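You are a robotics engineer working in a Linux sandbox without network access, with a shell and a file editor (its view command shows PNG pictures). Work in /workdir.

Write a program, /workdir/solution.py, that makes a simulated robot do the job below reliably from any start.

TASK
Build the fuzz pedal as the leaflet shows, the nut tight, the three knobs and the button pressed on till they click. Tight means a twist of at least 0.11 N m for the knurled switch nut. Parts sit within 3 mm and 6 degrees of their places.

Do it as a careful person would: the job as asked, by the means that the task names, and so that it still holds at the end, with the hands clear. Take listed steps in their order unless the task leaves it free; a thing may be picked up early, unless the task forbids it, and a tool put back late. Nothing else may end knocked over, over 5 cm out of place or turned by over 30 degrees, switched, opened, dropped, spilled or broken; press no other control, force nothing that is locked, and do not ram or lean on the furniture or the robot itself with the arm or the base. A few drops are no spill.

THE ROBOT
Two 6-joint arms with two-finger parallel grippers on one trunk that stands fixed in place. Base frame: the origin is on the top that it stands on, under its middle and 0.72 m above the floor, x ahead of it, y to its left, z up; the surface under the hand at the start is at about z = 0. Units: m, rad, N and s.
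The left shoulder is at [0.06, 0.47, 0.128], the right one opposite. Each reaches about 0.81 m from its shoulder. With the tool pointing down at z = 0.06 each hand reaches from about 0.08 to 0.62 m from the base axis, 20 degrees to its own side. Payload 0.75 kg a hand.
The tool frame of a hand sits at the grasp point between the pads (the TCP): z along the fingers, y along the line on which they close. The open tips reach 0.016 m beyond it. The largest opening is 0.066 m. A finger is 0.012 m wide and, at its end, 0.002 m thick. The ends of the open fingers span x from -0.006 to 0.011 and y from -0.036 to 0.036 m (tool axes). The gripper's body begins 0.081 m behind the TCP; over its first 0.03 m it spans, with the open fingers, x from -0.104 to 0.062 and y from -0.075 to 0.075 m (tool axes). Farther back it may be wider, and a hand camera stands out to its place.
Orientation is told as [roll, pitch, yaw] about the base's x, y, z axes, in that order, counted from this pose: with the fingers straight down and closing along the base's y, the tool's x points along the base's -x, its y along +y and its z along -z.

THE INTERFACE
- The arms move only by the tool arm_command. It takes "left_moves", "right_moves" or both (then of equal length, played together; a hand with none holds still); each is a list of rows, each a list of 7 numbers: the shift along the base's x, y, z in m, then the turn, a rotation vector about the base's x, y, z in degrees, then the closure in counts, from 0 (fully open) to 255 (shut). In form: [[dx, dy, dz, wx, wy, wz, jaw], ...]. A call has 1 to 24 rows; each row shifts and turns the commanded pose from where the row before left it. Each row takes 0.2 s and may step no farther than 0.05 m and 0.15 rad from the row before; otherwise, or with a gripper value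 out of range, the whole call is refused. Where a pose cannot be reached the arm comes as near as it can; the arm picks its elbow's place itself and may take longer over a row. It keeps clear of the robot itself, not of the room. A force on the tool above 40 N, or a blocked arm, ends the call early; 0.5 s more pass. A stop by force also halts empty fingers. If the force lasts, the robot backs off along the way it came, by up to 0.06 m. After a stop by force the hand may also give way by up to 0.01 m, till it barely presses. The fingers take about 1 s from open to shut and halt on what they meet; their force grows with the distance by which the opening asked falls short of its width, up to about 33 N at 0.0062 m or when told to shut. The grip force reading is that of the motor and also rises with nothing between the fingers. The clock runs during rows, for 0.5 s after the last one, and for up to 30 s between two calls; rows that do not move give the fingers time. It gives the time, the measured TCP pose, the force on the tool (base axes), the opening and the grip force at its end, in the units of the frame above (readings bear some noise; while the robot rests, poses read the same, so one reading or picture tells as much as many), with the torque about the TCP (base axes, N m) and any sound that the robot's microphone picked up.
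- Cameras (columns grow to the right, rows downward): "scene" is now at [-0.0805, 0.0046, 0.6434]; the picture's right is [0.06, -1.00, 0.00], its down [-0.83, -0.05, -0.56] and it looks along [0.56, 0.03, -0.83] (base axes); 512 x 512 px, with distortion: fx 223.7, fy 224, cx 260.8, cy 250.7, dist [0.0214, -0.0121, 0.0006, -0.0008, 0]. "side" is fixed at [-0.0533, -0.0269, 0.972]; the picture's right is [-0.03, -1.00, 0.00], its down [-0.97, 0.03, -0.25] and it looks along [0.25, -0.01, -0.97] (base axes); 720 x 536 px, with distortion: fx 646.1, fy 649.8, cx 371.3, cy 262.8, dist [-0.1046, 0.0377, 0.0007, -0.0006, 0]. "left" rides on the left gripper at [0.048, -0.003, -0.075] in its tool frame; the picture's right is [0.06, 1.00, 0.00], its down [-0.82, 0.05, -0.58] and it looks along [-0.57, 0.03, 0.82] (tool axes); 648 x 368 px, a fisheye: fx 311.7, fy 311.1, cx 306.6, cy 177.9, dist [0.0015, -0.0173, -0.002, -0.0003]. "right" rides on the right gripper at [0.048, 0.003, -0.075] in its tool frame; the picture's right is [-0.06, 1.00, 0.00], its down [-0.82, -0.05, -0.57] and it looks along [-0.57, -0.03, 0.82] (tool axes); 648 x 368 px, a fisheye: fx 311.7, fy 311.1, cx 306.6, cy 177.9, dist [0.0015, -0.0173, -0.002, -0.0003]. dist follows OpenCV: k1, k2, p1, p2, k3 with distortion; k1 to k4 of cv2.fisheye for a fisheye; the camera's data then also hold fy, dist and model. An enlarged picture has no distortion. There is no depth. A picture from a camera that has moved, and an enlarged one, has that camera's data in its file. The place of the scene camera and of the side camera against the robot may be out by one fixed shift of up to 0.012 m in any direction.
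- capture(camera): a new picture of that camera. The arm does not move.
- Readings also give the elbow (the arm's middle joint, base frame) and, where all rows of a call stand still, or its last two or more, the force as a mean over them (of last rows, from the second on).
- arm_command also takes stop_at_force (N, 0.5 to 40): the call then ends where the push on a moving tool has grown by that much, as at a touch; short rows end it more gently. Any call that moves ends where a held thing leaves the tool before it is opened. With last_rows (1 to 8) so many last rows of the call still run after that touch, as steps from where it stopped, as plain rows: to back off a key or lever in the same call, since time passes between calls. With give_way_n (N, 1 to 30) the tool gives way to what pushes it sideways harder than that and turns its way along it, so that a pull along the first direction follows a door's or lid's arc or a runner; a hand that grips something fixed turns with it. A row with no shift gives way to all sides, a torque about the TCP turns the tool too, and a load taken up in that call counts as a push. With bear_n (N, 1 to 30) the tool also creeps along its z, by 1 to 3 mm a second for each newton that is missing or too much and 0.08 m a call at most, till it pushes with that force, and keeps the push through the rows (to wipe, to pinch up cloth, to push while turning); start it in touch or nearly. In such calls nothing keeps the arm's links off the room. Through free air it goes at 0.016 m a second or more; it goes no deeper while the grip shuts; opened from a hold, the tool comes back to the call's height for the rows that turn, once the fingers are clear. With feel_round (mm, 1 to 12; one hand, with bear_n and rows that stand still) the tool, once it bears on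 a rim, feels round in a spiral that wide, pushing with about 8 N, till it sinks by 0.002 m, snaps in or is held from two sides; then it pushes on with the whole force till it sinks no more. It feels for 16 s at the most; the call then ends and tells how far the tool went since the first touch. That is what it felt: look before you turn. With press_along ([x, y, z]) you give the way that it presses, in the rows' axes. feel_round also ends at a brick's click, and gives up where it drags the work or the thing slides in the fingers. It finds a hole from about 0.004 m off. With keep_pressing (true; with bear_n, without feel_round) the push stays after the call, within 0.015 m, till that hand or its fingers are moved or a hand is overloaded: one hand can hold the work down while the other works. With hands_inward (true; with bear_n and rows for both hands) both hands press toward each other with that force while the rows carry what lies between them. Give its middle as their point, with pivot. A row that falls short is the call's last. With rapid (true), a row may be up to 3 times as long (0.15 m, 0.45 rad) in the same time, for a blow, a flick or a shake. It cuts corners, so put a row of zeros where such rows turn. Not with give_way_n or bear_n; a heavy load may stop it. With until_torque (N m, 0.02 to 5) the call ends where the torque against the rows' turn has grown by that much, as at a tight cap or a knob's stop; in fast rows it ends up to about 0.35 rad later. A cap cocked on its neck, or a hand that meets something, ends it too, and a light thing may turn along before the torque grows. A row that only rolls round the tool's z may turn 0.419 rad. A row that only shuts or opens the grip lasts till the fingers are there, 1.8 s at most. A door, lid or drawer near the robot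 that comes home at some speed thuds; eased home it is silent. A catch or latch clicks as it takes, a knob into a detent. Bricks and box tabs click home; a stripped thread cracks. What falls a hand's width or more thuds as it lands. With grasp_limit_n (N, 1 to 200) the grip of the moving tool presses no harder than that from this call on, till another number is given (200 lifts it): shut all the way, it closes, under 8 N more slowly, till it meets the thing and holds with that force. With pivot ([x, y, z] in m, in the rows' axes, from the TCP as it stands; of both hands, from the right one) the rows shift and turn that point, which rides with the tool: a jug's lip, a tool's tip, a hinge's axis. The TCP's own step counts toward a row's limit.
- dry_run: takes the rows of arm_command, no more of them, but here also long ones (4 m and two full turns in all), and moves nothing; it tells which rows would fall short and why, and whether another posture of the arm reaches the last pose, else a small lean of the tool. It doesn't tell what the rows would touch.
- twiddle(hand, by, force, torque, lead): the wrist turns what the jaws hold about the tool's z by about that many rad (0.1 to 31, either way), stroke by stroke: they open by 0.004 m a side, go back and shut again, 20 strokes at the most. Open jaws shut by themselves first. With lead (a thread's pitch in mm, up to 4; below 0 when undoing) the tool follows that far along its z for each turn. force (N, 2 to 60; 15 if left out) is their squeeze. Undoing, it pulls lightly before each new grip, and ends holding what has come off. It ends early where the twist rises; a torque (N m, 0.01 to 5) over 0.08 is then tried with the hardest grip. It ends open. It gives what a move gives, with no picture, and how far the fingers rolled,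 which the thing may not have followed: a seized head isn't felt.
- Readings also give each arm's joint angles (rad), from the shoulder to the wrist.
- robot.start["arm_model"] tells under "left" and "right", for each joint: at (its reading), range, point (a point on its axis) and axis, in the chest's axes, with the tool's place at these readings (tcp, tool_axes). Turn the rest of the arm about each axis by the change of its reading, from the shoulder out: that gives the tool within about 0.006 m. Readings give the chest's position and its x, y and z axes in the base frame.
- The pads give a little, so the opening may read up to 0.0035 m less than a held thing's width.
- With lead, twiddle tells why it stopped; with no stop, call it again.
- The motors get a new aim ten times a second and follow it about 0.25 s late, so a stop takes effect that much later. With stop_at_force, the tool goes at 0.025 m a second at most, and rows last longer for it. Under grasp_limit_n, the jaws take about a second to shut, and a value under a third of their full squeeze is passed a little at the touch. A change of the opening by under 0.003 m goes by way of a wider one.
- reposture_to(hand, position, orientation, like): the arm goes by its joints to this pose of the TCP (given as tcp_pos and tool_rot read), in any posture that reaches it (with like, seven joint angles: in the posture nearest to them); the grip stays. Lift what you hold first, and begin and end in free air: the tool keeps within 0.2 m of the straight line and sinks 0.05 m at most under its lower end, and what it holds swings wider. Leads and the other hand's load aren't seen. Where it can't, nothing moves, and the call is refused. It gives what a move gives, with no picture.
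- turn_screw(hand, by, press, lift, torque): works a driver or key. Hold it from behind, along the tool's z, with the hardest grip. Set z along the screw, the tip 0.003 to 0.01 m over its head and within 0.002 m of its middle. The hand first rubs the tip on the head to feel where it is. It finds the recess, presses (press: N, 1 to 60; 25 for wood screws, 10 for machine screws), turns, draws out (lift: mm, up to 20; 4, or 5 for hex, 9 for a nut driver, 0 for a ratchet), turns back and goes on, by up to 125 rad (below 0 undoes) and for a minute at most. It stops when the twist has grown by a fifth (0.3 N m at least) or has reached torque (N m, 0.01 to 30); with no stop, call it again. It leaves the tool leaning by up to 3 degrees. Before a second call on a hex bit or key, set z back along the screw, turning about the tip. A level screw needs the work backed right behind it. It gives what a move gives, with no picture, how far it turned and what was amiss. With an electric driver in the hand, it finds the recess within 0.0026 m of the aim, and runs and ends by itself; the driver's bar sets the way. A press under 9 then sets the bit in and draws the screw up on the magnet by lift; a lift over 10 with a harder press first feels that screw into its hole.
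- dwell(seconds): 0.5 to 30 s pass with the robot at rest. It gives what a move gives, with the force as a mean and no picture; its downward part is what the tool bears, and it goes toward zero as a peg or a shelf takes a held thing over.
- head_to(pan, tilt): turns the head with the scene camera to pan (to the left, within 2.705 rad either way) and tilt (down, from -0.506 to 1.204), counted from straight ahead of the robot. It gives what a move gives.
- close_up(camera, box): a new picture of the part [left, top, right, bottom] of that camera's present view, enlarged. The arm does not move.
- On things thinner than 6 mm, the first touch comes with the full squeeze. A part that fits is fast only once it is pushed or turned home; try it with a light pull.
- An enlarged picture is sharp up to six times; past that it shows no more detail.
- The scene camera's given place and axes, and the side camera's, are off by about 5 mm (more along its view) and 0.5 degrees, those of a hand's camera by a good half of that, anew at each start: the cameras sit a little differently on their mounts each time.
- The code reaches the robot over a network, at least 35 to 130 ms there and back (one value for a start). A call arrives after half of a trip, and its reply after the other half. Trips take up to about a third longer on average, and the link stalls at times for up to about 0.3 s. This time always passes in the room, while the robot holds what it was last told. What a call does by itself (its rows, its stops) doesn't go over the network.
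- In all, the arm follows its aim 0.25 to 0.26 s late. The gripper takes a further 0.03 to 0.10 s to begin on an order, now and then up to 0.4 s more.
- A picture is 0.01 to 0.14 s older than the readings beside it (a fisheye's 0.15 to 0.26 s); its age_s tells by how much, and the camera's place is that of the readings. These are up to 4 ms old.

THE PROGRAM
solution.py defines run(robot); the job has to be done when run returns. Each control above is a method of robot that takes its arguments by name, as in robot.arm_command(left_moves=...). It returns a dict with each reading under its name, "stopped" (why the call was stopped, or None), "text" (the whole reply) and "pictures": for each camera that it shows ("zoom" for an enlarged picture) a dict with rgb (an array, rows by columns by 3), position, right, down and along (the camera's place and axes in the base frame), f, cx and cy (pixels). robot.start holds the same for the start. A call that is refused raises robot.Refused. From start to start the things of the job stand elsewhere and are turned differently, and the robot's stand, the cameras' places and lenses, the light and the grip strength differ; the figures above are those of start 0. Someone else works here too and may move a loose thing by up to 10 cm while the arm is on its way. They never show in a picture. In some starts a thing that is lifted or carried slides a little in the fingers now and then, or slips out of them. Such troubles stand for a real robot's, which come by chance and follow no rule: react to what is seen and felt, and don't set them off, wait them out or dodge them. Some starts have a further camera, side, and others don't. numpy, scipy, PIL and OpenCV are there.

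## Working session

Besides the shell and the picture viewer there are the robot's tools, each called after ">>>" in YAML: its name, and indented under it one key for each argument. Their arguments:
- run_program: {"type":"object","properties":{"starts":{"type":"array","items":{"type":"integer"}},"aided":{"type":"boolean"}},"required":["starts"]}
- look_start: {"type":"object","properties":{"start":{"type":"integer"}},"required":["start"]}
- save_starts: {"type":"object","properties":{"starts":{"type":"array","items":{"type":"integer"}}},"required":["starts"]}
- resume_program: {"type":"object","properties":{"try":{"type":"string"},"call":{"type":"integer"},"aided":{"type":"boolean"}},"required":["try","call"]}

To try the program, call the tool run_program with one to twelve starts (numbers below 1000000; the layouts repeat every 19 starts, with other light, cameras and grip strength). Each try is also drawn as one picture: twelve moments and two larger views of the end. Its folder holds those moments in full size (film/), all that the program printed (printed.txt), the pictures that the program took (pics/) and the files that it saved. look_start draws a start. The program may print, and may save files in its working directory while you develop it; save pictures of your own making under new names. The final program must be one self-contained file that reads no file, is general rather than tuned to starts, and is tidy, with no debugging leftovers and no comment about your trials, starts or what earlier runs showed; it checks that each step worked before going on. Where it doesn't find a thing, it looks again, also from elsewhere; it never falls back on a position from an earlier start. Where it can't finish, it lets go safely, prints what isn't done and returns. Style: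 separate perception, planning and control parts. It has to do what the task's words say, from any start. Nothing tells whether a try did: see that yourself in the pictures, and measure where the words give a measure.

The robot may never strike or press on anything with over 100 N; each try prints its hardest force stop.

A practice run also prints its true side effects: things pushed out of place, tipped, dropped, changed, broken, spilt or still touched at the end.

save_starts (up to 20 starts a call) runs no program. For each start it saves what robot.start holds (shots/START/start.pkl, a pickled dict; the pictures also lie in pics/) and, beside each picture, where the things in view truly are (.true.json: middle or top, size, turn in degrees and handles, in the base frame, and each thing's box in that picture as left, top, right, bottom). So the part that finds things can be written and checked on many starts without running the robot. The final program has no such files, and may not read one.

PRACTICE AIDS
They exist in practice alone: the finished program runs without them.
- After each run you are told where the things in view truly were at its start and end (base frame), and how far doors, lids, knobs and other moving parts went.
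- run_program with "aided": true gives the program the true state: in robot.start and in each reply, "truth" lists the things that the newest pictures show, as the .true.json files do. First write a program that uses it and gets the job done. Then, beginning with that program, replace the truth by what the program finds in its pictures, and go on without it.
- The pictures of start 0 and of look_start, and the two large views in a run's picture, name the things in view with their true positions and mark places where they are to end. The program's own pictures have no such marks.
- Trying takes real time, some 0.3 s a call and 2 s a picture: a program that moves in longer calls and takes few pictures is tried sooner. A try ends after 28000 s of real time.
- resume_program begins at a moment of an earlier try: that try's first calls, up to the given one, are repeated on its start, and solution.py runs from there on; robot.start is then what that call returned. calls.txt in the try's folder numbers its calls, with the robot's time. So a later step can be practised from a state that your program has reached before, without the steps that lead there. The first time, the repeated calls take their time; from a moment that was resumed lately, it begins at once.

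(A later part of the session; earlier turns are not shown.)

```bash
cd /workdir && cat src/30_fit.py src/35_belief.py src/45_eyes.py
```

```text
# ======================================================================================
# Perception: fitting a model's edges to a picture
# ======================================================================================

class View:
    """An enlarged (pinhole) picture with its brightness and colour gradients at several scales."""

    CHANNELS = np.array([[0.33, 0.45, 0.22], [0.9, -0.9, 0.0], [0.35, 0.35, -0.7]], np.float32)

    def __init__(self, picture):
        self.rgb = picture["rgb"]
        self.f, self.centre = float(picture["f"]), np.array([picture["cx"], picture["cy"]], float)
        self.size = np.array(self.rgb.shape[1::-1])
        self.frame = camera_frame(picture)
        self._levels = {}

    def project(self, points):
        return self.centre + self.f * points[:, :2] / np.maximum(points[:, 2:], 1e-4)

    def ray(self, pixels):
        pixels = np.atleast_2d(pixels)
        return np.c_[(pixels - self.centre) / self.f, np.ones(len(pixels))]

    def level(self, level):
        """Gradients along x and y and the local brightness of the picture halved `level` times."""
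        if level not in self._levels:
            image = cv2.transform(self.rgb.astype(np.float32), self.CHANNELS)
            for _ in range(level):
                image = cv2.pyrDown(image)
            image = cv2.GaussianBlur(image, (0, 0), 0.7)
            slopes = [cv2.Sobel(image, cv2.CV_32F, dx, 1 - dx, scale=0.125) for dx in (1, 0)]
            self._levels[level] = (*slopes, cv2.GaussianBlur(image[..., 0], (0, 0), 2.0) + 12)
        return self._levels[level]

    def oriented(self, level):
        """Edge strength for each of eight directions of the edge's normal, slightly widened."""
        if ("oriented", level) not in self._levels:
            gx, gy, light = self.level(level)
            xx, yy, xy = (gx * gx).sum(2), (gy * gy).sum(2), (gx * gy).sum(2)
            maps = []
            for angle in np.arange(8) * np.pi / 8:
                cos, sin = np.float32(np.cos(angle)), np.float32(np.sin(angle))
                across = cos * cos * xx + 2 * cos * sin * xy + sin * sin * yy
                power = np.maximum(across - 3 * (xx + yy - across), 0) / light ** 2
                strength = power / (power + np.float32(0.045 ** 2))
                maps.append(cv2.GaussianBlur(strength, (0, 0), 0.8) - 0.6 * cv2.blur(strength, (9, 9)))
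            self._levels["oriented", level] = maps
        return self._levels["oriented", level]


def camera_frame(picture):
    left, _, right = np.linalg.svd(np.array([picture["right"], picture["down"], picture["along"]], float).T)
    return pose(picture["position"], left @ right)


def visible_edges(view, shape, seen, blockers):
    """Pixels, normals, weights and pose derivatives of the edges in sight.

    `seen` is the part's pose in the camera frame; `blockers` lists (shape, pose in the camera
    frame, margin) of whatever may stand in front of it.
    """
    eye = inverse(seen)[:3, 3]
    points, tangents, weights = shape.edges(eye)
    in_camera = apply(seen, points)
    pixels = view.project(in_camera)
    keep = (weights > 0) & (in_camera[:, 2] > 0.02) & np.all((pixels > 4) & (pixels < view.size - 5), 1)
    keep[keep] = ~shape.hides(points[keep], eye, -0.12 * MM)
    for other, frame, margin in blockers:
        back = inverse(frame)
        keep[keep] = ~other.hides(apply(back, in_camera[keep]), back[:3, 3], margin)
    points, in_camera, pixels = points[keep], in_camera[keep], pixels[keep]
    along = (view.project(in_camera + 1e-4 * tangents[keep] @ seen[:3, :3].T) - pixels) * in_camera[:, 2:] / view.f / 1e-4
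    normals = unit(np.c_[-along[:, 1], along[:, 0]])
    depth = in_camera[:, 2:]
    by_shift = view.f / depth * np.c_[normals, -(normals * in_camera[:, :2]).sum(1) / depth[:, 0]] @ seen[:3, :3]
    weights = weights[keep] * np.clip(np.linalg.norm(along, axis=1), 0, 1)
    return pixels, normals, weights, np.c_[by_shift, np.cross(points, by_shift)]


def edge_peaks(view, level, pixels, normals, reach):
    """Offsets (in full-size pixels) and strengths of the edges found along each normal."""
    scale = 2 ** level
    steps = np.arange(-reach - 1, reach + 2, dtype=np.float32)
    tangents = np.c_[normals[:, 1], -normals[:, 0]]
    grid = (pixels[:, None, None] / scale + steps[None, :, None, None] * normals[:, None, None]
            + np.array([-2.0, 0, 2.0])[None, None, :, None] * tangents[:, None, None])
    grid = grid.reshape(len(pixels), -1, 2).astype(np.float32)
    gx, gy, light = (cv2.remap(image, grid, None, cv2.INTER_LINEAR, borderMode=cv2.BORDER_REPLICATE)
                     .reshape(len(pixels), len(steps), 3, -1).mean(2) for image in view.level(level))
    nx, ny = normals[:, 0, None, None], normals[:, 1, None, None]
    across, along = ((gx * nx + gy * ny) ** 2).sum(2), ((gx * ny - gy * nx) ** 2).sum(2)
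    size = np.sqrt(across)
    before, here, after = size[:, :-2], size[:, 1:-1], size[:, 2:]
    around = np.minimum(np.roll(size, 3, 1), np.roll(size, -3, 1))[:, 1:-1]
    power = np.maximum((here - 0.7 * np.minimum(around, here)) ** 2 - 4 * along[:, 1:-1], 0)
    strength = ((here >= before) & (here > after)) * np.sqrt(power) / light[:, 1:-1, 0]
    offsets = steps[1:-1] + np.clip(0.5 * (before - after) / np.minimum(before - 2 * here + after, -1e-6), -0.5, 0.5)
    return offsets * scale, strength


@dataclass
class Fit:
    seen: np.ndarray            # the part's pose in the camera frame
    information: np.ndarray     # what the picture alone says about a step of that pose
    score: float                # share of the expected edges that were found
    support: float              # weight of the edges found


def match_edges(offsets, strength, predicted, width):
    """Where each sample's edge most likely lies, how sure that is, and how well it is met."""
    near = np.exp(-0.5 * ((offsets - predicted[:, None]) / width) ** 2)
    power = strength ** 2
    votes = near * power / (power + 0.08 ** 2)
    total = votes.sum(1) + 1e-9
    return (votes * offsets).sum(1) / total, total / (total + 0.1), (near * power / (power + 0.03 ** 2)).max(1)


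def refine(view, shape, seen, prior, covariance, blockers=(), levels=(2, 1, 0, 0)):
    """Pull the pose onto the picture's edges, from coarse to fine, held near the prior pose."""
    stiffness = np.linalg.inv(covariance)
    fit = Fit(seen, np.zeros((6, 6)), 0.0, 0.0)
    for level in levels:
        pixels, normals, weights, slopes = visible_edges(view, shape, fit.seen, blockers)
        if len(pixels) < 12:
            return Fit(fit.seen, np.zeros((6, 6)), 0.0, 0.0)
        offsets, strength = edge_peaks(view, level, pixels, normals, 7)
        error, step = offset(prior, fit.seen), np.zeros(6)
        noise = np.hypot(0.5 * 2 ** level, 0.06 * MM * view.f / np.linalg.norm(fit.seen[:3, 3]))
        worth = weights * min(1.0, 40 / weights.sum()) / noise ** 2
        for width in np.array([2.6, 2.6, 1.9, 1.9, 1.4, 1.4, 1.1, 1.1]) * 2 ** level:
            target, sure, _ = match_edges(offsets, strength, slopes @ step, width)
            information = slopes.T @ (slopes * (sure * worth)[:, None])
            step = np.linalg.solve(information + stiffness, slopes.T @ (sure * worth * target) - stiffness @ error)
        found = match_edges(offsets, strength, slopes @ step, 1.3 * 2 ** level)[2] @ weights
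        fit = Fit(nudged(fit.seen, step), information, found / weights.sum(), found)
    return fit


def slide(view, shape, seen, radius, level, blockers=()):
    """The best shift of the model across the picture within `radius` pixels: (score, shifted pose)."""
    pixels, normals, weights, _ = visible_edges(view, shape, seen, blockers)
    if len(pixels) < 12:
        return -1.0, seen
    every = max(1, len(pixels) // 140)
    pixels, normals, weights = pixels[::every], normals[::every], weights[::every]
    scale = 2 ** level
    reach = int(np.ceil(radius / scale))
    maps = view.oriented(level)
    height, width = maps[0].shape
    bins = np.round(np.arctan2(normals[:, 1], normals[:, 0]) / (np.pi / 8)).astype(int) % 8
    total = np.zeros((2 * reach + 1, 2 * reach + 1), np.float32)
    for (u, v), direction, weight in zip(np.round(pixels / scale).astype(int) - reach, bins, weights.astype(np.float32)):
        u0, v0, u1, v1 = max(u, 0), max(v, 0), min(u + 2 * reach + 1, width), min(v + 2 * reach + 1, height)
        total[v0 - v:v1 - v, u0 - u:u1 - u] += weight * maps[direction][v0:v1, u0:u1]
    row, column = np.unravel_index(np.argmax(total), total.shape)
    middle = pixels.mean(0)
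    old, new = unit(view.ray([middle, middle + scale * np.array([column - reach, row - reach])]))
    return total[row, column] / (weights.sum() + 3), pose(rotation=rot(np.cross(old, new))) @ seen


def guesses(view, shape, prior, covariance, blockers, level):
    """Poses round the prior that differ in the model's size and turn, spaced to suit the level."""
    _, normals, weights, slopes = visible_edges(view, shape, prior, blockers)
    if len(weights) < 12:
        return [prior]
    root = np.linalg.cholesky(covariance)
    scale = np.sqrt(weights / weights.sum())[:, None]
    moves = scale * slopes @ root
    moves -= scale * normals @ np.linalg.lstsq(scale * normals, moves, rcond=None)[0]
    _, sizes, ways = np.linalg.svd(moves, full_matrices=False)
    spacing = 1.5 * 2 ** level
    while np.prod(2 * (counts := np.floor(2.5 * sizes / spacing + 0.3).astype(int)) + 1) > 80:
        spacing *= 1.15
    steps = [np.array(index) * spacing / np.maximum(sizes, 1e-6)
             for index in itertools.product(*(range(-n, n + 1) for n in counts))]
    return [nudged(prior, root @ ways.T @ step) for step in steps if step @ step < 12]


def level_for(shape, per_metre):
    """How often a picture may be halved for a search while the part stays recognisable."""
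    return int(np.clip(np.log2(np.ptp(shape.corners(), axis=0).max() * per_metre / 45), 0, 2))


def locate(view, shape, priors, covariance, blockers=(), keep=3):
    """Search the picture round each prior pose and return the fit that explains it best."""
    middle = shape.middle()
    per_metre = view.f / max(np.linalg.norm(apply(priors[0], middle)), 0.03)
    to_middle = carried_over(pose(middle))[:3]
    across = priors[0][:3, :3] @ to_middle
    across -= np.outer(unit(apply(priors[0], middle)), unit(apply(priors[0], middle)) @ across)
    radius = 3 * np.sqrt(np.linalg.eigvalsh(across @ covariance @ across.T)[-1]) * per_metre + 8
    level = level_for(shape, per_metre)
    tried = [(*slide(view, shape, guess, radius, level, blockers), prior)
             for prior in priors for guess in guesses(view, shape, prior, covariance, blockers, level)]
    tried.sort(key=lambda entry: -entry[0])
    levels = (*range(level, 0, -1), 0, 0)
    stiffness = np.linalg.inv(covariance)
    fits = []
    for _, start, prior in tried[:keep]:
        fit = refine(view, shape, start, prior, covariance, blockers, (level, *levels))
        error = offset(prior, fit.seen)
        fits.append((fit.support / (fit.support / max(fit.score, 1e-6) + 8) - 0.002 * error @ stiffness @ error, fit))
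    return max(fits, key=lambda entry: entry[0])[1]


def best_of(view, shape, candidates, reach, covariance, blockers=()):
    """The best fit among many candidate poses, each of which may lie `reach` off across the picture."""
    per_metre = view.f / np.linalg.norm(candidates[0][:3, 3])
    slid = [slide(view, shape, seen, reach * per_metre, level_for(shape, per_metre), blockers) for seen in candidates]
    slid.sort(key=lambda entry: -entry[0])
    return max((locate(view, shape, [seen], covariance, blockers, keep=2) for _, seen in slid[:6]), key=lambda fit: fit.score)


def colours_at(view, seen, points):
    """The picture's colours at points of a part's frame, given as an array of rows by columns by 3."""
    pixels = view.project(apply(seen, points.reshape(-1, 3))).reshape(*points.shape[:2], 2).astype(np.float32)
    return cv2.remap(view.rgb.astype(np.float32), pixels, None, cv2.INTER_LINEAR, borderMode=cv2.BORDER_REPLICATE)


def pointer_turn(view, seen):
    """By how much a knob's pointer is turned from the y of the fitted pose, and how clearly it shows."""
    turns, radii = np.arange(180) * 2 * DEG, np.linspace(2.5, 6, 8) * MM
    points = np.dstack([-np.outer(radii, np.sin(turns)), np.outer(radii, np.cos(turns)), np.full((8, 180), 16.1 * MM)])
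    light = np.log(colours_at(view, seen, points) + 10)
    beside = np.roll(light, 15, 1), np.roll(light, -15, 1)
    stripe = np.median(np.minimum(*(np.linalg.norm(light - side, axis=2) for side in beside)), 0)
    stripe = np.convolve(np.tile(stripe, 3), np.ones(7) / 7, "same")[180:360]
    near = np.abs(wrap(turns - turns[np.argmax(stripe)])) < 25 * DEG
    return np.angle((stripe[near] ** 2 * np.exp(1j * turns[near])).sum()), stripe.max() - stripe[~near].max()


# ======================================================================================
# Perception: one joint estimate of where hands, cameras and things truly are
# ======================================================================================

class Belief:
    """A Kalman filter over a tree of frames whose root, None, is the robot's base frame.

    A hand hangs on its arm's read joint angles plus two unknown errors for each joint: a lasting
    bias, and a play that changes whenever the joint turns.
    """

    BIAS = np.array([15, 20, 20, 40, 40, 40]) * 1e-3
    PLAY = np.array([1.2, 1.5, 2.0, 4.0, 4.0, 4.0]) * 1e-3

    def __init__(self):
        self.parent, self.local, self.block = {}, {}, {}
        self.shapes, self.chains, self.angles = {}, {}, {}
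        self.covariance = np.zeros((0, 0))

    def add_arm(self, hand, chain, angles):
        self.chains[hand], self.angles[hand] = chain, angles
        self.place(hand + " bias", None, np.zeros(6), np.diag(self.BIAS ** 2))
        self.place(hand + " play", None, np.zeros(6), np.diag(self.PLAY ** 2))
        self.place(hand, None, pose(), spread(0.5 * MM, 0.15 * DEG))

    def place(self, name, parent, local, covariance):
        """Set a frame anew, forgetting what was known of it."""
        if name not in self.block:
            self.block[name] = slice(len(self.covariance), len(self.covariance) + 6)
            self.covariance = block_diag(self.covariance, covariance)
        block = self.block[name]
        self.covariance[block, :] = self.covariance[:, block] = 0
        self.covariance[block, block] = covariance
        self.parent[name], self.local[name] = parent, local

    def loosen(self, name, covariance):
        self.covariance[self.block[name], self.block[name]] += covariance

    def attach(self, name, parent):
        """Let a frame ride on another one from now on."""
        local, slopes = self._between(parent, name)
        change = np.eye(len(self.covariance))
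        change[self.block[name]] = slopes
        self.covariance = change @ self.covariance @ change.T
        self.parent[name], self.local[name] = parent, local

    def restate(self, name, change):
        """Replace a frame by one that is fixed to it, as when a part turns out to lie the other way round."""
        block, slopes = self.block[name], carried_over(change)
        self.local[name] = self.local[name] @ change
        self.covariance[block, :] = slopes @ self.covariance[block, :]
        self.covariance[:, block] = self.covariance[:, block] @ slopes.T

    def riders(self, name):
        """The things that ride on a frame."""
        return [other for other in self.shapes if self.parent[other] == name]

    def arm_moved(self, hand, angles):
        kept = np.exp(-np.abs(angles - self.angles[hand]) / 0.04 - 0.02)
        block = self.block[hand + " play"]
        self.covariance[block, :] *= kept[:, None]
        self.covariance[:, block] *= kept
        self.covariance[block, block] += np.diag((1 - kept ** 2) * self.PLAY ** 2)
        self.local[hand + " play"] *= kept
        self.angles[hand] = angles

    def true_chain(self, hand):
        """The arm's kinematics from read joint angles to where the fingers truly are."""
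        chain = copy.copy(self.chains[hand])
        chain.zero = chain.zero - self.local[hand + " bias"] - self.local[hand + " play"]
        chain.tool = chain.tool @ self.local[hand]
        return chain

    def _frame(self, name):
        slopes = np.zeros((6, len(self.covariance)))
        if name is None:
            return pose(), slopes
        if name in self.chains:
            frame, by_joint = self.true_chain(name).jacobian(self.angles[name])
            slopes[:, self.block[name + " bias"]] = slopes[:, self.block[name + " play"]] = by_joint
        else:
            above, slopes = self._frame(self.parent[name])
            frame, slopes = above @ self.local[name], carried_over(self.local[name]) @ slopes
        slopes[:, self.block[name]] += np.eye(6)
        return frame, slopes

    def _between(self, outer, name):
        (first, first_slopes), (second, second_slopes) = self._frame(outer), self._frame(name)
        between = inverse(first) @ second
        return between, second_slopes - carried_over(between) @ first_slopes

    def pose(self, name, outer=None):
        return self._between(outer, name)[0]

    def doubt(self, name, outer=None):
        slopes = self._between(outer, name)[1]
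        return slopes @ self.covariance @ slopes.T

    def observe(self, name, outer, measured, information):
        """Take in a measurement of one frame's pose in another; it may leave directions open."""
        start, change = dict(self.local), np.zeros(len(self.covariance))
        for _ in range(3):
            between, slopes = self._between(outer, name)
            reach = self.covariance @ slopes.T
            gain = reach @ np.linalg.solve(np.eye(6) + information @ slopes @ reach, information)
            change = gain @ (offset(between, measured) + slopes @ change)
            for key, block in self.block.items():
                self.local[key] = start[key] + change[block] if start[key].ndim == 1 else nudged(start[key], change[block])
        self.covariance -= gain @ reach.T
        self.covariance = (self.covariance + self.covariance.T) / 2


# ======================================================================================
# Perception: looking with a hand's camera
# ======================================================================================

class HandCamera:
    """Takes enlarged pictures from one hand and works what they show into the belief."""

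    def __init__(self, robot, belief, hand):
        picture = robot.start["pictures"][hand]
        self.robot, self.belief, self.hand, self.name = robot, belief, hand, hand + " camera"
        self.f, self.centre = picture["f"], np.array([picture["cx"], picture["cy"]])
        self.size = np.array(picture["rgb"].shape[1::-1])
        self.mount = inverse(read_pose(robot.start, hand)) @ camera_frame(picture)
        self.finger_sightings = 0
        belief.place(self.name, hand, self.mount, spread(3.5 * MM, 0.35 * DEG))

    def pixels(self, points):
        """Where points of the camera frame lie in the whole fisheye picture."""
        aside = np.linalg.norm(points[:, :2], axis=1, keepdims=True)
        return self.centre + self.f * np.arctan2(aside, points[:, 2:]) * unit(points[:, :2])

    def snap(self, name):
        """A picture of as much of the thing as can be in sight, wherever it may be."""
        seen = self.belief.pose(name, self.name)
        points = self.belief.shapes[name].edges(inverse(seen)[:3, 3])[0]
        for shape, frame, margin in self.blockers(name):
            back = inverse(frame)
            open_view = ~shape.hides(apply(back @ seen, points), back[:3, 3], margin - 1.5 * MM)
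            points = points[open_view] if open_view.sum() > 10 else points
        doubt = np.sqrt(np.linalg.eigvalsh(self.belief.doubt(name, self.name)[:3, :3])[-1])
        return self.picture(apply(seen, points), 3 * doubt)

    def picture(self, points, slack):
        """An enlarged picture of points of the camera frame, with this much room round them."""
        spots, slack = self.pixels(points), 8 + self.f * slack / np.linalg.norm(points.mean(0))
        limits = np.maximum(self.centre - 210, 0), np.minimum(self.centre + 210, self.size - 1)
        low, high = np.clip(spots.min(0) - slack, *limits), np.clip(spots.max(0) + slack, *limits)
        half = np.maximum((high - low) / 2, 55)
        middle = np.clip((low + high) / 2, half, self.size - half - 1)
        return self.close_up([*(middle - half), *(middle + half)])

    def close_up(self, box):
        view = View(self.robot.close_up(camera=self.hand, box=[int(edge) for edge in box])["pictures"]["zoom"])
        chain = self.belief.chains[self.hand]
        angles = chain.solve(view.frame @ inverse(self.mount), self.belief.angles[self.hand])
        if angles is not None:
            self.belief.arm_moved(self.hand, angles)
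        return view

    def blockers(self, name):
        """What may stand between the camera and the thing."""
        found = []
        place = self.belief.pose(name)[:3, 3]
        for other, shape in self.belief.shapes.items():
            if other != name and (other in PARTS or other == self.hand) and (name, other) != ("switch", "base"):
                if np.linalg.norm(self.belief.pose(other)[:3, 3] - place) < 0.2:
                    touching = {self.belief.parent[other], other} & {self.belief.parent[name], name} - {None}
                    margin = 0.8 * MM if other == self.hand else -0.2 * MM if touching else 1.0 * MM
                    found.append((shape, self.belief.pose(other, self.name), margin))
        return found

    def fit(self, view, name, change=pose()):
        """The thing's best fit in the view, sought round where it is believed to be, or round a changed pose."""
        slopes = carried_over(change)
        covariance = 1.5 * slopes @ self.belief.doubt(name, self.name) @ slopes.T + spread(0.2 * MM, 0.3 * DEG)
        prior = self.belief.pose(name, self.name) @ change
        return locate(view, self.belief.shapes[name], [prior], covariance, self.blockers(name))

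    def take_in(self, name, fit):
        """Work a fit into the belief, allowing for the model's own errors."""
        sight = fit.seen[:3, :3].T @ fit.seen[:3, 3]
        floor = spread(0.06 * MM, 0.15 * DEG)
        floor[:3, :3] += np.outer(sight, sight) * 0.003 ** 2
        information = fit.information @ np.linalg.inv(np.eye(6) + floor @ fit.information)
        self.belief.observe(name, self.name, fit.seen, information)

    def surprise(self, name, fit):
        """The squared distance, in standard deviations, of a fit from what was believed."""
        error = offset(self.belief.pose(name, self.name), fit.seen)
        doubt = self.belief.doubt(name, self.name) + spread(0.25 * MM, 0.3 * DEG)
        return error @ np.linalg.solve(np.eye(6) + fit.information @ doubt, fit.information @ error)

    def in_sight(self, name):
        """Whether enough of a thing's edges should show for a fit."""
        seen = self.belief.pose(name, self.name)
        points, _, weights = self.belief.shapes[name].edges(inverse(seen)[:3, 3])
        open_view = ~self.belief.shapes[name].hides(points, inverse(seen)[:3, 3], -0.12 * MM)
        for shape, frame, margin in self.blockers(name):
            open_view &= ~shape.hides(apply(inverse(frame) @ seen, points), inverse(frame)[:3, 3], margin)
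        return weights[open_view].sum() > 18

    def look(self, name, slacks=(spread(0, 0),), loose=None):
        """Measure a thing; returns whether it was seen.

        The thing, or the frame `loose` that it rides on, may have moved since the last look:
        `slacks` are covariances of such a move, tried in turn.
        """
        for slack in slacks if self.in_sight(name) else ():
            self.belief.loosen(loose or name, slack)
            fit = self.fit(self.snap(name), name)
            if fit.score > 0.5 and fit.support > 12 and self.surprise(name, fit) < 40:
                self.take_in(name, fit)
                return True
            self.belief.loosen(loose or name, -slack)
        return False

    def turn_of(self, name):
        """By how much a thing has turned about the upright since the last look; the belief stays as it is."""
        slack = spread(4 * MM, np.array([2, 2, 8]) * DEG)
        self.belief.loosen(name, slack)
        fit = self.fit(self.snap(name), name)
        self.belief.loosen(name, -slack)
        return abs(yaw_of(inverse(self.belief.pose(name, self.name)) @ fit.seen)) if fit.score > 0.5 else np.inf

    def find_among(self, name, candidates, loose=None):
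        """Find a thing that has moved far, near one of these poses; the frame `loose`, if given, has slid with it."""
        belief, shape = self.belief, self.belief.shapes[name]
        candidates = [inverse(belief.pose(self.name)) @ frame for frame in candidates]
        view = self.picture(np.vstack([apply(seen, shape.corners()) for seen in candidates]), 0.004)
        fit = best_of(view, shape, candidates, 0.008, spread(2 * MM, 5 * DEG), self.blockers(name))
        if fit.score < 0.55:
            return False
        between = belief.pose(name, loose or name)
        move = between @ inverse(belief.pose(name, self.name)) @ fit.seen @ inverse(between)
        belief.restate(loose or name, levelled(move) if loose else move)
        return self.look(name, [sliding(3) if loose else spread(1.5 * MM, 4 * DEG)], loose)

    def find_fingers(self):
        """Learn how the camera sits on the hand from the open fingers in its picture."""
        fit = self.fit(self.close_up([*(self.centre - 160), *(self.centre + 160)]), self.hand)
        if fit.score > 0.7:
            self.belief.observe(self.hand, self.name, fit.seen, fit.information)
            self.finger_sightings += 1

    def any_way_round(self, view, name):
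        """The best fit of a part near its believed place, whichever side it lies on and however it is turned."""
        shape, frame = self.belief.shapes[name], self.belief.pose(name)
        under = pose((*apply(frame, shape.middle())[:2], apply(frame, shape.corners())[:, 2].min().clip(0)))
        back, candidates = inverse(self.belief.pose(self.name)), []
        for roll in (0,) if name == "base" else (0, 90, 180, -90):
            turns = (0,) if name in SMALL and roll % 180 == 0 else range(0, 360, 12)
            candidates += [back @ turned @ resting(name, roll) for turned in spun(under, turns)]
        reach = 0.008 + 2 * np.sqrt(np.trace(self.belief.doubt(name, self.name)[:3, :3]) / 3)
        return best_of(view, shape, candidates, reach, spread(4 * MM, 7 * DEG), self.blockers(name))

    def has_colour(self, view, name, seen):
        """Whether the hue of a fitted part's core, against that of the whole picture, suits the part."""
        core = self.belief.shapes[name].middle() + np.mgrid[-5:6, -5:6, 0:1].T[0] * MM
        hue = np.median(tones(np.log(colours_at(view, seen, core) + 10)), (0, 1))
        ground = np.median(tones(np.log(view.rgb[::8, ::8] + 10.0)), (0, 1))
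        return np.linalg.norm((hue - ground - COLOURS[name][0])[:2]) < 0.5

    def recognise(self, name):
        """A first look at a part: whether it is there, and which way round it lies."""
        belief, view = self.belief, self.snap(name)
        changes = spun(pose(), (0, 180) if name in LARGE else (0,))
        fit = max((self.fit(view, name, change) for change in changes), key=lambda fit: fit.score)
        if fit.score < 0.72:
            belief.loosen(name, sliding(6))
            wider = self.snap(name)
            other = self.any_way_round(wider, name)
            if other.score > max(fit.score + 0.04, 0.6):
                fit, view = other, wider
        if fit.score < 0.5 or (name in CLICKING and not self.has_colour(view, name, fit.seen)):
            return False
        self.turn_over(name, (inverse(belief.pose(name, self.name)) @ fit.seen)[:3, :3])
        belief.loosen(name, spread(2 * MM, np.array([0, 0, 5] if name == "base" else [5, 5, 5]) * DEG))
        self.take_in(name, fit)
        if name in RINGS and tilt_of(belief.pose(name)) > 90 * DEG:     # both its faces are alike
            self.turn_over(name, rot(np.pi * EX))
        if name in SHAFTS and tilt_of(belief.pose(name)) < 45 * DEG:
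            self.find_pointer(view, name, fit.seen)
        return True

    def turn_over(self, name, turn):
        middle = self.belief.shapes[name].middle()
        self.belief.restate(name, pose(middle - turn @ middle, turn))

    def find_pointer(self, view, name, seen):
        """Give an upright knob its turn; where its top shows no pointer, it stands on its head."""
        turn, clarity = pointer_turn(view, seen)
        if clarity > 0.15:
            self.belief.restate(name, pose(rotation=rot(turn * EZ)))
            self.belief.shapes[name] = PARTS[name].shape
        else:
            self.turn_over(name, rot(np.pi * EX))
```

```bash
cd /workdir && cat src/50_kinematics.py src/55_room.py src/60_grasps.py src/70_arm.py
```

```text
# ======================================================================================
# Planning: kinematics
# ======================================================================================

DOWN = np.diag([-1.0, 1.0, -1.0])


def read_pose(readings, hand):
    turn = Rotation.from_euler("xyz", readings[hand + "_tool_rot"]).as_matrix()
    return pose(readings[hand + "_tcp_pos"], turn @ DOWN)


class Chain:
    """The six joints of one arm, from the model that the robot gives of itself."""

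    def __init__(self, start, hand):
        model = start["arm_model"][hand]
        self.used = [k for k, axis in enumerate(model["axis"]) if np.any(axis)]
        chest = pose(start["chest position"], np.array(start["chest axes"]).T)
        self.zero = np.array(model["at"])[self.used]
        self.low, self.high = np.array(model["range"])[self.used].T
        self.points = apply(chest, np.array(model["point"])[self.used])
        self.axes = unit(np.array(model["axis"])[self.used]) @ chest[:3, :3].T
        left, _, right = np.linalg.svd(np.array(model["tool_axes"]).T)
        self.tool = chest @ pose(model["tcp"], left @ right)

    def links(self, angles):
        """The tool's pose, and a point on each joint's axis with that axis."""
        turn, shift = np.eye(3), np.zeros(3)
        points, axes = np.zeros((6, 3)), np.zeros((6, 3))
        for k, change in enumerate(angles - self.zero):
            points[k], axes[k] = turn @ self.points[k] + shift, turn @ self.axes[k]
            turn = turn @ rot(self.axes[k] * change)
            shift = points[k] - turn @ self.points[k]
        return pose(shift, turn) @ self.tool, points, axes

    def forward(self, angles):
        return self.links(angles)[0]

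    def jacobian(self, angles):
        """The tool's pose, and its step (in its own axes) for a turn of each joint."""
        tool, points, axes = self.links(angles)
        return tool, np.c_[np.cross(axes, tool[:3, 3] - points) @ tool[:3, :3], axes @ tool[:3, :3]].T

    def solve(self, target, near):
        """Joint angles that reach the pose, found from a posture nearby; None if there are none."""
        angles = np.array(near, float)
        for _ in range(20):
            tool, slopes = self.jacobian(angles)
            error = offset(tool, target)
            if np.abs(error).max() < 2e-5:
                return angles
            step = np.linalg.solve(slopes.T @ slopes + 1e-7 * np.eye(6), slopes.T @ error)
            angles += step * min(1.0, 0.5 / np.abs(step).max())
        return None

    def posture(self, target, near=None):
        """Joint angles for the pose with the elbow up and bent and every joint well in range, or None."""
        wrist = target[:3, 3] - 0.2 * target[:3, 2] - self.points[1]
        if np.linalg.norm(wrist) > 0.59:
            return None
        fresh = near is None
        if fresh:
            near = np.array([self.axes[0, 2] * np.arctan2(wrist[1], wrist[0]), 0.2, 1.6, 0.0, 1.3, 0.0])
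            tool, slopes = self.jacobian(near)
            near[5] = np.sign(slopes[5, 5]) * yaw_of(inverse(tool) @ target)
        angles = self.solve(target, near)
        if angles is None:
            return None
        if fresh:
            angles[5] = wrap(angles[5])
        fits = np.all((angles > self.low + 0.15) & (angles < self.high - 0.15))
        return angles if fits and angles[2] > 0.55 and angles[4] > 0.25 else None

    def line(self, start, end, spacing=0.02):
        """Postures that take the tool straight from one to the other, the last joint turning evenly."""
        first, last = (self.forward(np.r_[angles[:5], 0]) for angles in (start, end))
        count = 1 + int(max(np.linalg.norm(last[:3, 3] - first[:3, 3]) / spacing, np.abs(end - start).max() / 0.25))
        postures, near = [], np.r_[start[:5], 0]
        for share in np.arange(1, count + 1) / count:
            near = self.solve(blend(first, last, share), near)
            if near is None or np.any((near < self.low) | (near > self.high)):
                return None
            postures.append(near + (0, 0, 0, 0, 0, start[5] + share * (end[5] - start[5])))
        return postures


# ======================================================================================
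# Planning: clearance and routes
# ======================================================================================

HAND_BALLS = np.array([(48, 0, -75, 17), (-72, 0, -118, 38), (0, 0, -135, 42), (0, 0, -170, 42), (0, 0, -205, 45)]
                      + [(0, y, -98, 32) for y in (-52, -26, 0, 26, 52)]) * MM


@functools.lru_cache(maxsize=64)
def hand_balls(opening):
    """Balls (x, y, z, radius) in the tool frame that stand for the hand at an opening in millimetres."""
    fingers = [(2.4 + x * (5 + 0.35 * up), side * (opening / 2 + out), 16 - up, 0)
               for up in (0, 3, 6, 10, 14, 19, 25, 32, 40, 50, 60, 72) for side in (-1, 1)
               for x in (-1, -0.5, 0, 0.5, 1) for out in (0.1 * up, min(1.5 + 0.35 * up, 22))]
    return np.vstack([np.array(fingers) * MM, HAND_BALLS])


def load_balls(shape, in_tool):
    """Points on the box round a carried part, in the tool frame."""
    low, high = shape.bounds()
    grid = [np.linspace(a, b, 2 + int((b - a) / 0.015)) for a, b in zip(low, high)]
    points = apply(in_tool, list(itertools.product(*grid)))
    return np.c_[points, np.zeros(len(points))]


class Room:
    """The things that stand about, as they are now believed to stand."""

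    def __init__(self, belief, without=()):
        self.things = []
        for name, shape in belief.shapes.items():
            if name not in (*HANDS, *without) and belief.parent[name] not in HANDS:
                frame, (low, high) = belief.pose(name), shape.bounds()
                self.things.append((shape, inverse(frame), apply(frame, shape.middle()), np.linalg.norm(high - low) / 2))

    def gap(self, frame, balls, most=0.03):
        """The least distance between the things and these balls, given in a frame."""
        points, gap = apply(frame, balls[:, :3]), most
        for shape, back, middle, radius in self.things:
            near = np.linalg.norm(points - middle, axis=1) - balls[:, 3] < radius + gap
            if near.any():
                gap = min(gap, (shape.distance(apply(back, points[near])) - balls[near, 3]).min())
        return gap

    def arm_gap(self, chain, angles, balls):
        """The clearance of hand and forearm; the fingertips may come down to the table."""
        tool, points, _ = chain.links(angles)
        forearm = np.c_[np.linspace(points[4], points[2], 8), np.full(8, 0.045)]
        over_table = apply(tool, balls[:, :3])[:, 2] - balls[:, 3]
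        over_table[balls[:, 2] > 0] += 4 * MM
        return min(self.gap(tool, balls), self.gap(pose(), forearm), over_table.min())


def ready_pose(hand, x=0.22, y=0.24, z=0.13, turn=45):
    """The tool pointing down on the hand's own side, with the camera facing the middle of the table."""
    side = 1 if hand == "left" else -1
    return pose((x, side * y, z), rot(-side * turn * DEG * EZ) @ DOWN)


def route(room, chain, hand, start, end, balls):
    """The lowest and straightest way between two postures that keeps clear, or the best there is."""
    ends = [chain.forward(angles) for angles in (start, end)]
    wanted = min(0.015, *(room.arm_gap(chain, angles, balls) - 0.001 for angles in (start, end)))
    top, best = max(frame[2, 3] for frame in ends), (-np.inf, None)
    for detour, rise in itertools.product((None, (0.2, 0.2), (0.22, 0.05)), (None, 0.0, 0.025, 0.05, 0.09)):
        stops = [start, end]
        if rise is not None:
            stops[1:1] = [chain.solve(shifted(frame, (top + rise - frame[2, 3]) * EZ), angles)
                          for frame, angles in zip(ends, (start, end))]
        if detour is not None:
            middle = chain.posture(ready_pose(hand, *detour, max(top + (rise or 0), 0.09)))
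            stops.insert(len(stops) // 2, None if middle is None else np.r_[middle[:5], (start[5] + end[5]) / 2])
        if any(stop is None for stop in stops):
            continue
        legs = [chain.line(a, b) for a, b in zip(stops, stops[1:])]
        if all(leg is not None for leg in legs):
            postures = sum(legs, [])
            gap = min(room.arm_gap(chain, angles, balls) for angles in postures)
            if gap >= wanted:
                return postures
            best = max(best, (gap, postures), key=lambda entry: entry[0])
    return best[1] if best[0] > min(wanted, 0.0) - 0.002 else None


# ======================================================================================
# Planning: grasps and places
# ======================================================================================

LEANS = (0, 10, -10, 20, -20, 30, -30, 45, -45, 135, -135)


@dataclass
class Goal:
    frame: np.ndarray       # a pose in which to set a part down
    cost: float = 0.0
    is_seat: bool = False


@dataclass
class Grasp:
    hand: str
    tool: np.ndarray        # the tool's pose in the part's frame
    width: float            # of the part between the pads (mm)
    opening: float          # of the fingers on the way in (mm)
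    cost: float


def backed(tool, distance):
    return tool @ pose((0, 0, -distance))


def gripping_pose(grip, turn, lean):
    return pose(np.array(grip.centre) * MM, rot(turn * DEG * EZ) @ DOWN @ rot(lean * DEG * EY)) @ pose(-PADS)


def lean_cost(tool):
    return (np.arccos(np.clip(-tool[2, 2], -1, 1)) / (20 * DEG)) ** 2


def stance_cost(room, chain, tool, opening, lift):
    """How awkward it is to stand at this tool pose and to leave it by `lift`; inf where it cannot be."""
    raised = chain.posture(shifted(tool, lift))
    angles = None if raised is None else chain.posture(tool, raised)
    if angles is None:
        return np.inf
    gap = min(room.arm_gap(chain, posture, hand_balls(opening)) for posture in (angles, (angles + raised) / 2, raised))
    if gap < -1.5 * MM:
        return np.inf
    return (lean_cost(tool) + (max(1.5 - angles[2], 0) / 0.25) ** 2 + (max(6 * MM - gap, 0) / (2.5 * MM)) ** 2
            + 12 * (gap < 1 * MM) + 0.05 * angles[5] ** 2 + 10 * max(abs(angles[5]) - 2.5, 0))


def choose_stance(belief, tools, opening, handicaps, without=()):
    """The handiest hand and tool pose among these; `handicaps` gives a cost for each hand."""
    room = Room(belief, without)
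    options = [(handicap + stance_cost(room, belief.true_chain(hand), tool, opening, 0.03 * EZ), hand, tool)
               for hand, handicap in handicaps.items() for tool in tools]
    return min(options, key=lambda entry: entry[0])[1:]


def lookouts(point):
    """Tool poses from which the hand's camera has a point in the middle of its picture."""
    return [backed(pose(point, rot(turn * DEG * EZ) @ DOWN @ rot(lean * DEG * EY)), 0.085)
            for turn in range(0, 360, 45) for lean in (0, 25, -25)]


def choose_goal(room, chain, in_part, width, goals, known, limit=np.inf):
    """The cost of the handiest goal for a part that is held so, and that goal; `known` keeps the stances tried."""
    best = (limit, None)
    for goal in goals:
        tool = goal.frame @ in_part
        if goal.cost + lean_cost(tool) < best[0] and lean_cost(tool) < (3 if goal.is_seat else 8):
            key = (id(chain), width, *np.round(tool[:3].ravel(), 4) + 0.0)
            if key not in known:
                known[key] = stance_cost(room, chain, tool, min(width + 5, FULL_OPENING), 0.06 * EZ)
            best = min(best, (goal.cost + known[key], goal), key=lambda entry: entry[0])
    return best


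def choose_grasp(belief, name, goals, handicaps, failed):
    """The handiest grasp that both takes the part from where it lies and sets it at one of the goals, or None.

    `handicaps` gives a cost for each hand; `failed` lists tool poses at which a grip went wrong.
    """
    lying, room, known = belief.pose(name), Room(belief, [name]), {}
    chains = {hand: belief.true_chain(hand) for hand in handicaps}
    best = Grasp(None, None, 0, 0, 50)
    for lean, hand, grip in itertools.product(LEANS, handicaps, PARTS[name].grips):
        for turn in grip.turns:
            in_part = gripping_pose(grip, turn, lean)
            tool = lying @ in_part
            least = min(goal.cost + lean_cost(goal.frame @ in_part) for goal in goals)
            extra = handicaps[hand] + grip.cost + sum(3 for other in failed if np.abs(other - tool).max() < 0.4)
            for spare, cost in ((14, extra), (8, extra + 1), (5, extra + 4)):
                if cost + lean_cost(tool) + least < best.cost and lean_cost(tool) < 8:
                    opening = min(grip.width + spare, FULL_OPENING)
                    cost += stance_cost(room, chains[hand], tool, opening, -0.05 * tool[:3, 2])
                    setting, goal = choose_goal(room, chains[hand], in_part, grip.width, goals, known, best.cost - cost)
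                    if goal is not None:
                        best = Grasp(hand, in_part, grip.width, opening, cost + setting)
    return best if best.hand else None


def place_cost(belief, room, name, frame):
    """How poor a place this is for a part: far from either shoulder, near the post, or hemmed in."""
    spots = apply(frame, np.array([(*SWITCH, 0), (*SHAFTS["red"], 0), (*SHAFTS["cream"], 0)] if name == "base" else [(0, 0, 0)]) * MM)
    reach = max(np.hypot(*(spots - chain.points[0])[:, :2].T).max() for chain in belief.chains.values())
    from_post = np.hypot(*spots[:, :2].T) - (0.18, 0.15, 0.15)[:len(spots)]
    headroom = room.gap(pose(), np.array([(*spots[0, :2], 0.2, 0.11)]))
    gap = room.gap(frame, load_balls(PARTS[name].shape, pose()))
    shortfalls = np.array([(reach - 0.52) / 0.02, -from_post.min() / 0.012, (0.01 - headroom) / 0.01, (0.028 - gap) / 0.009])
    return np.inf if gap < 0.003 and name != "base" else (np.maximum(shortfalls, 0) ** 2).sum()


def free_places(belief, name, count):
    """The best places on the open mat where both hands can get at a part, as goals."""
    room = Room(belief, [name])
    frames = [frame for x in np.arange(0.14, 0.35, 0.015) for y in np.arange(-0.12, 0.121, 0.015)
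              for frame in spun(pose((x, y, 0)), range(0, 360, 30) if name == "base" else (0, 45, 90, 135) if name in LARGE else (0,))]
    costs = np.array([place_cost(belief, room, name, frame) + 5 * np.hypot(frame[0, 3] - 0.2, frame[1, 3]) for frame in frames])
    return [Goal(frames[k], costs[k]) for k in np.argsort(costs)[:count]]


# ======================================================================================
# Control: one arm
# ======================================================================================

class Trouble(Exception):
    """A step did not go as planned."""


class Friction:
    """Learns how far each joint rests off its aim: by a sag, and by a drag against its last turn."""

    USUAL = np.array([2.5, 11, 6, 2.8, 3.2, 2.5]) * 1e-3

    def __init__(self):
        self.sag, self.drag = np.zeros(6), self.USUAL.copy()
        self.doubt = np.array([np.diag([0.01, 0.25 * drag]) ** 2 for drag in self.USUAL])

    def start_afresh(self):
        self.sag = np.zeros(6)
        self.doubt[:, 0, 0] += 0.008 ** 2

    def learn(self, leads, turned, sense):
        """Take in a move: the aims' leads over the joints at its end, their turns, and the way each was last driven."""
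        far = np.abs(turned).max()
        self.doubt += np.array([np.diag([1e-6 + (0.015 * far) ** 2, (0.02 * drag) ** 2]) for drag in self.USUAL])
        if far < 0.06:
            sense = np.sign(turned) * (np.abs(turned) > 1e-3)
        stuck = np.sign(leads - self.sag) * (np.abs(leads - self.sag) > self.drag)
        for joint, side in enumerate(np.where(sense == 0, stuck, sense)):
            if side:
                reach = self.doubt[joint] @ (1, side)
                gain = reach / (reach @ (1, side) + 2.5e-3 ** 2)
                change = gain * (leads[joint] - self.sag[joint] - side * self.drag[joint])
                self.sag[joint] += change[0]
                self.drag[joint] = np.clip(self.drag[joint] + change[1], 0.5 * self.USUAL[joint], 2.5 * self.USUAL[joint])
                self.doubt[joint] -= np.outer(gain, reach)


class Arm:
    """Moves one hand to poses of the belief, allowing for the friction in its joints."""

    SMALLEST = np.array([0.5, 1.5, 1.2, 1.2, 1.5, 1.2]) * 1e-3      # lesser turns of a joint are left out
    TOUCH = 2.5                                                     # N

    def __init__(self, robot, belief, hand):
        self.robot, self.belief, self.hand = robot, belief, hand
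        self.chain = Chain(robot.start, hand)
        belief.add_arm(hand, self.chain, self.read_angles(robot.start))
        self.camera = HandCamera(robot, belief, hand)
        self.aim, self.friction = self.angles.copy(), Friction()
        self.opening, self.held_width, self.clicks = FULL_OPENING, 0.0, 0
        self.free_strains = [2.0] * 3       # what the shoulder's torque has read on ways down through free air
        self.idle_twist = 0.1               # what the torque about the fingers reads after a free turn
        self.note(robot.start)

    @property
    def angles(self):
        return self.belief.angles[self.hand]

    @property
    def tool(self):
        return self.belief.pose(self.hand)

    @property
    def load(self):
        return next((name for name in PARTS if self.belief.parent.get(name) == self.hand), None)

    def read_angles(self, reply):
        rough = np.array(reply[self.hand + "_joint angles"])[self.chain.used]
        fine = self.chain.solve(read_pose(reply, self.hand), rough)
        return fine if fine is not None and np.abs(fine - rough).max() < 0.02 else rough

    def note(self, reply):
        self.reply, self.width = reply, reply[self.hand + "_gripper_width"] / MM
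        self.force, self.torque = np.array(reply[self.hand + "_force"]), np.array(reply[self.hand + "_torque"])
        self.clicks += any(sound in reply.get("text", "").partition("heard:")[2] for sound in ("snap", "click"))
        self.belief.shapes[self.hand] = finger_shape(FULL_OPENING if self.width > 65.3 else round(self.width, 1))
        self.belief.arm_moved(self.hand, self.read_angles(reply))

    def strain(self):
        """The torque with which the shoulder bears down, friction included, and its lever."""
        tool, points, axes = self.chain.links(self.angles)
        swing = np.cross(axes[1], tool[:3, 3] - points[1])
        return np.sign(swing[2]) * (swing @ self.force + axes[1] @ self.torque), max(abs(swing[2]), 0.1)

    @property
    def push(self):
        """The force with which the hand presses down on something."""
        torque, lever = self.strain()
        return (torque - np.percentile(self.free_strains, 85)) / lever

    def send(self, aims, still=0, sense=np.zeros(6), **options):
        """One call through these aims for the joints; returns why it was stopped, if it was."""
        jaw = float(np.clip(255 * (1 - self.opening / FULL_OPENING), 0, 255))
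        frames, before = [self.chain.forward(angles) for angles in (self.aim, *aims)], self.angles
        rows = [[*(b[:3, 3] - a[:3, 3]).tolist(), *(rotvec(b[:3, :3] @ a[:3, :3].T) / DEG).tolist(), jaw]
                for a, b in zip(frames, frames[1:])] + [[0.0] * 6 + [jaw]] * still
        self.note(self.robot.arm_command(**{self.hand + "_moves": rows}, **options))
        if self.reply["stopped"] or "bear_n" in options:
            self.aim = self.angles.copy()
            self.friction.start_afresh()
        elif len(aims):
            self.aim = aims[-1]
            if sense[1] > 0 and frames[0][2, 3] - frames[-1][2, 3] > 0.012 and (self.angles - before)[1] > 0.01:
                self.free_strains.append(self.strain()[0])
            if self.push < self.TOUCH or np.abs(self.angles - before).max() > 0.1:
                self.friction.learn(self.aim - self.angles, self.angles - before, sense)
        return self.reply["stopped"]

    def follow(self, postures, speed=0.18, **options):
        """Go through the postures, starting and stopping gently; returns why it was stopped, if it was."""
        path = np.array([self.angles, *postures])
        frames = [self.chain.forward(angles) for angles in path]
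        steps = np.array([offset(a, b) for a, b in zip(frames, frames[1:])])
        rows = np.maximum(np.linalg.norm(steps[:, :3], axis=1) / (0.2 * speed), np.linalg.norm(steps[:, 3:], axis=1) / 0.125)
        along = np.r_[0, np.cumsum(rows + 1e-9)]
        calls, before, sense = int(np.ceil(along[-1] / 19)), self.angles, np.zeros(6)
        for call in range(calls):
            count = int(np.ceil(along[-1] / calls)) + 2 * (along[-1] > 0.5)
            pace = np.minimum(1, np.minimum(np.arange(1, count + 1), np.arange(count, 0, -1)) / 3 + 0.2)
            aims = []
            for mark in (call + np.cumsum(pace) / pace.sum()) * along[-1] / calls:
                angles = np.array([np.interp(mark, along, joint) for joint in path.T])
                turning = np.abs(angles - before) > self.SMALLEST
                sense, before = np.where(turning, np.sign(angles - before), sense), np.where(turning, angles, before)
                aims.append(angles + self.friction.sag + sense * self.friction.drag)
            if self.send(aims, 2 * (call == calls - 1), sense, **options):
                return self.reply["stopped"]
        return None

    def must(self, stopped):
        if stopped:
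            raise Trouble(f"the {self.hand} hand was {stopped}")

    def balls(self):
        balls = hand_balls(round(self.width))
        if self.load is None:
            return balls
        return np.vstack([balls, load_balls(self.belief.shapes[self.load], self.belief.pose(self.load, self.hand))])

    def travel(self, target):
        """Go to a tool pose through free air."""
        chain = self.belief.true_chain(self.hand)
        end = chain.posture(target)
        postures = None if end is None else route(Room(self.belief), chain, self.hand, self.angles, end, self.balls())
        if postures is None:
            raise Trouble(f"the {self.hand} hand has no free way")
        self.must(self.follow(postures))

    def glide(self, target, speed=0.06):
        """Go straight to a tool pose nearby."""
        chain = self.belief.true_chain(self.hand)
        end = chain.solve(target, self.angles)
        postures = None if end is None else chain.line(self.angles, end)
        if postures is None:
            raise Trouble(f"the {self.hand} hand cannot reach")
        self.must(self.follow(postures, speed))

    def ease(self):
        """Stop pressing, without moving."""
        self.send([self.angles + self.friction.sag], still=1)

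    def bear(self, force, **options):
        """Press straight down with this force."""
        self.send([], still=10, bear_n=force, press_along=[0, 0, -1], **options)

    def miss(self, target):
        """The shift of the pads and the turn, both in base axes, that would bring the tool to the target."""
        tool = self.tool
        return np.r_[apply(target, PADS) - apply(tool, PADS), rotvec(target[:3, :3] @ tool[:3, :3].T)]

    def settle(self, target, across=0.8 * MM, height=2.0 * MM, angle=1.2 * DEG, tries=8):
        """Correct the tool's pose till it is this near the target; returns whether it already was.

        The demand eases with each try. The shoulder has by far the most friction, so it is not
        turned back where the other joints can do the work.
        """
        allowed = np.array([across, across, height, angle, angle, angle])
        for attempt in range(tries):
            error = self.miss(target) / allowed
            if max(np.hypot(*error[:2]), abs(error[2]), np.linalg.norm(error[3:])) < 1 + 0.06 * attempt:
                return attempt == 0
            tool, points, axes = self.belief.true_chain(self.hand).links(self.angles)
            slopes = np.c_[np.cross(axes, apply(tool, PADS) - points), axes].T / allowed[:, None]
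            step = np.linalg.lstsq(slopes, error, rcond=None)[0]
            others = np.linalg.lstsq(slopes * (1, 0, 1, 1, 1, 1), error, rcond=None)[0]
            if step[1] < 0 and np.linalg.norm(slopes @ others - error) < 0.8:
                step = others
            self.must(self.follow([self.angles + step], 0.06))
        return False

    def roll(self, angle, step=0.4, **options):
        """Turn the last joint alone; a positive angle is clockwise for one who looks along the fingers."""
        sense = np.sign(self.chain.jacobian(self.angles)[1][5, 5])
        count = int(np.ceil(abs(angle) / step))
        turns = sense * angle * np.arange(1, count + 1) / count
        return self.send([self.aim + (0, 0, 0, 0, 0, turn) for turn in turns], **options)

    def wind_back(self):
        """Turn the last joint anticlockwise till it is near its stop."""
        sense = np.sign(self.chain.jacobian(self.angles)[1][5, 5])
        if abs(sense * self.angles[5] + 2.75) > 0.1:
            self.roll(-2.75 - sense * self.angles[5])
            self.idle_twist += 0.4 * (max(-self.torque[2], 0.06) - self.idle_twist)

    def set_jaws(self, opening, **options):
        self.opening = opening
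        self.send([], still=1, **options)
```

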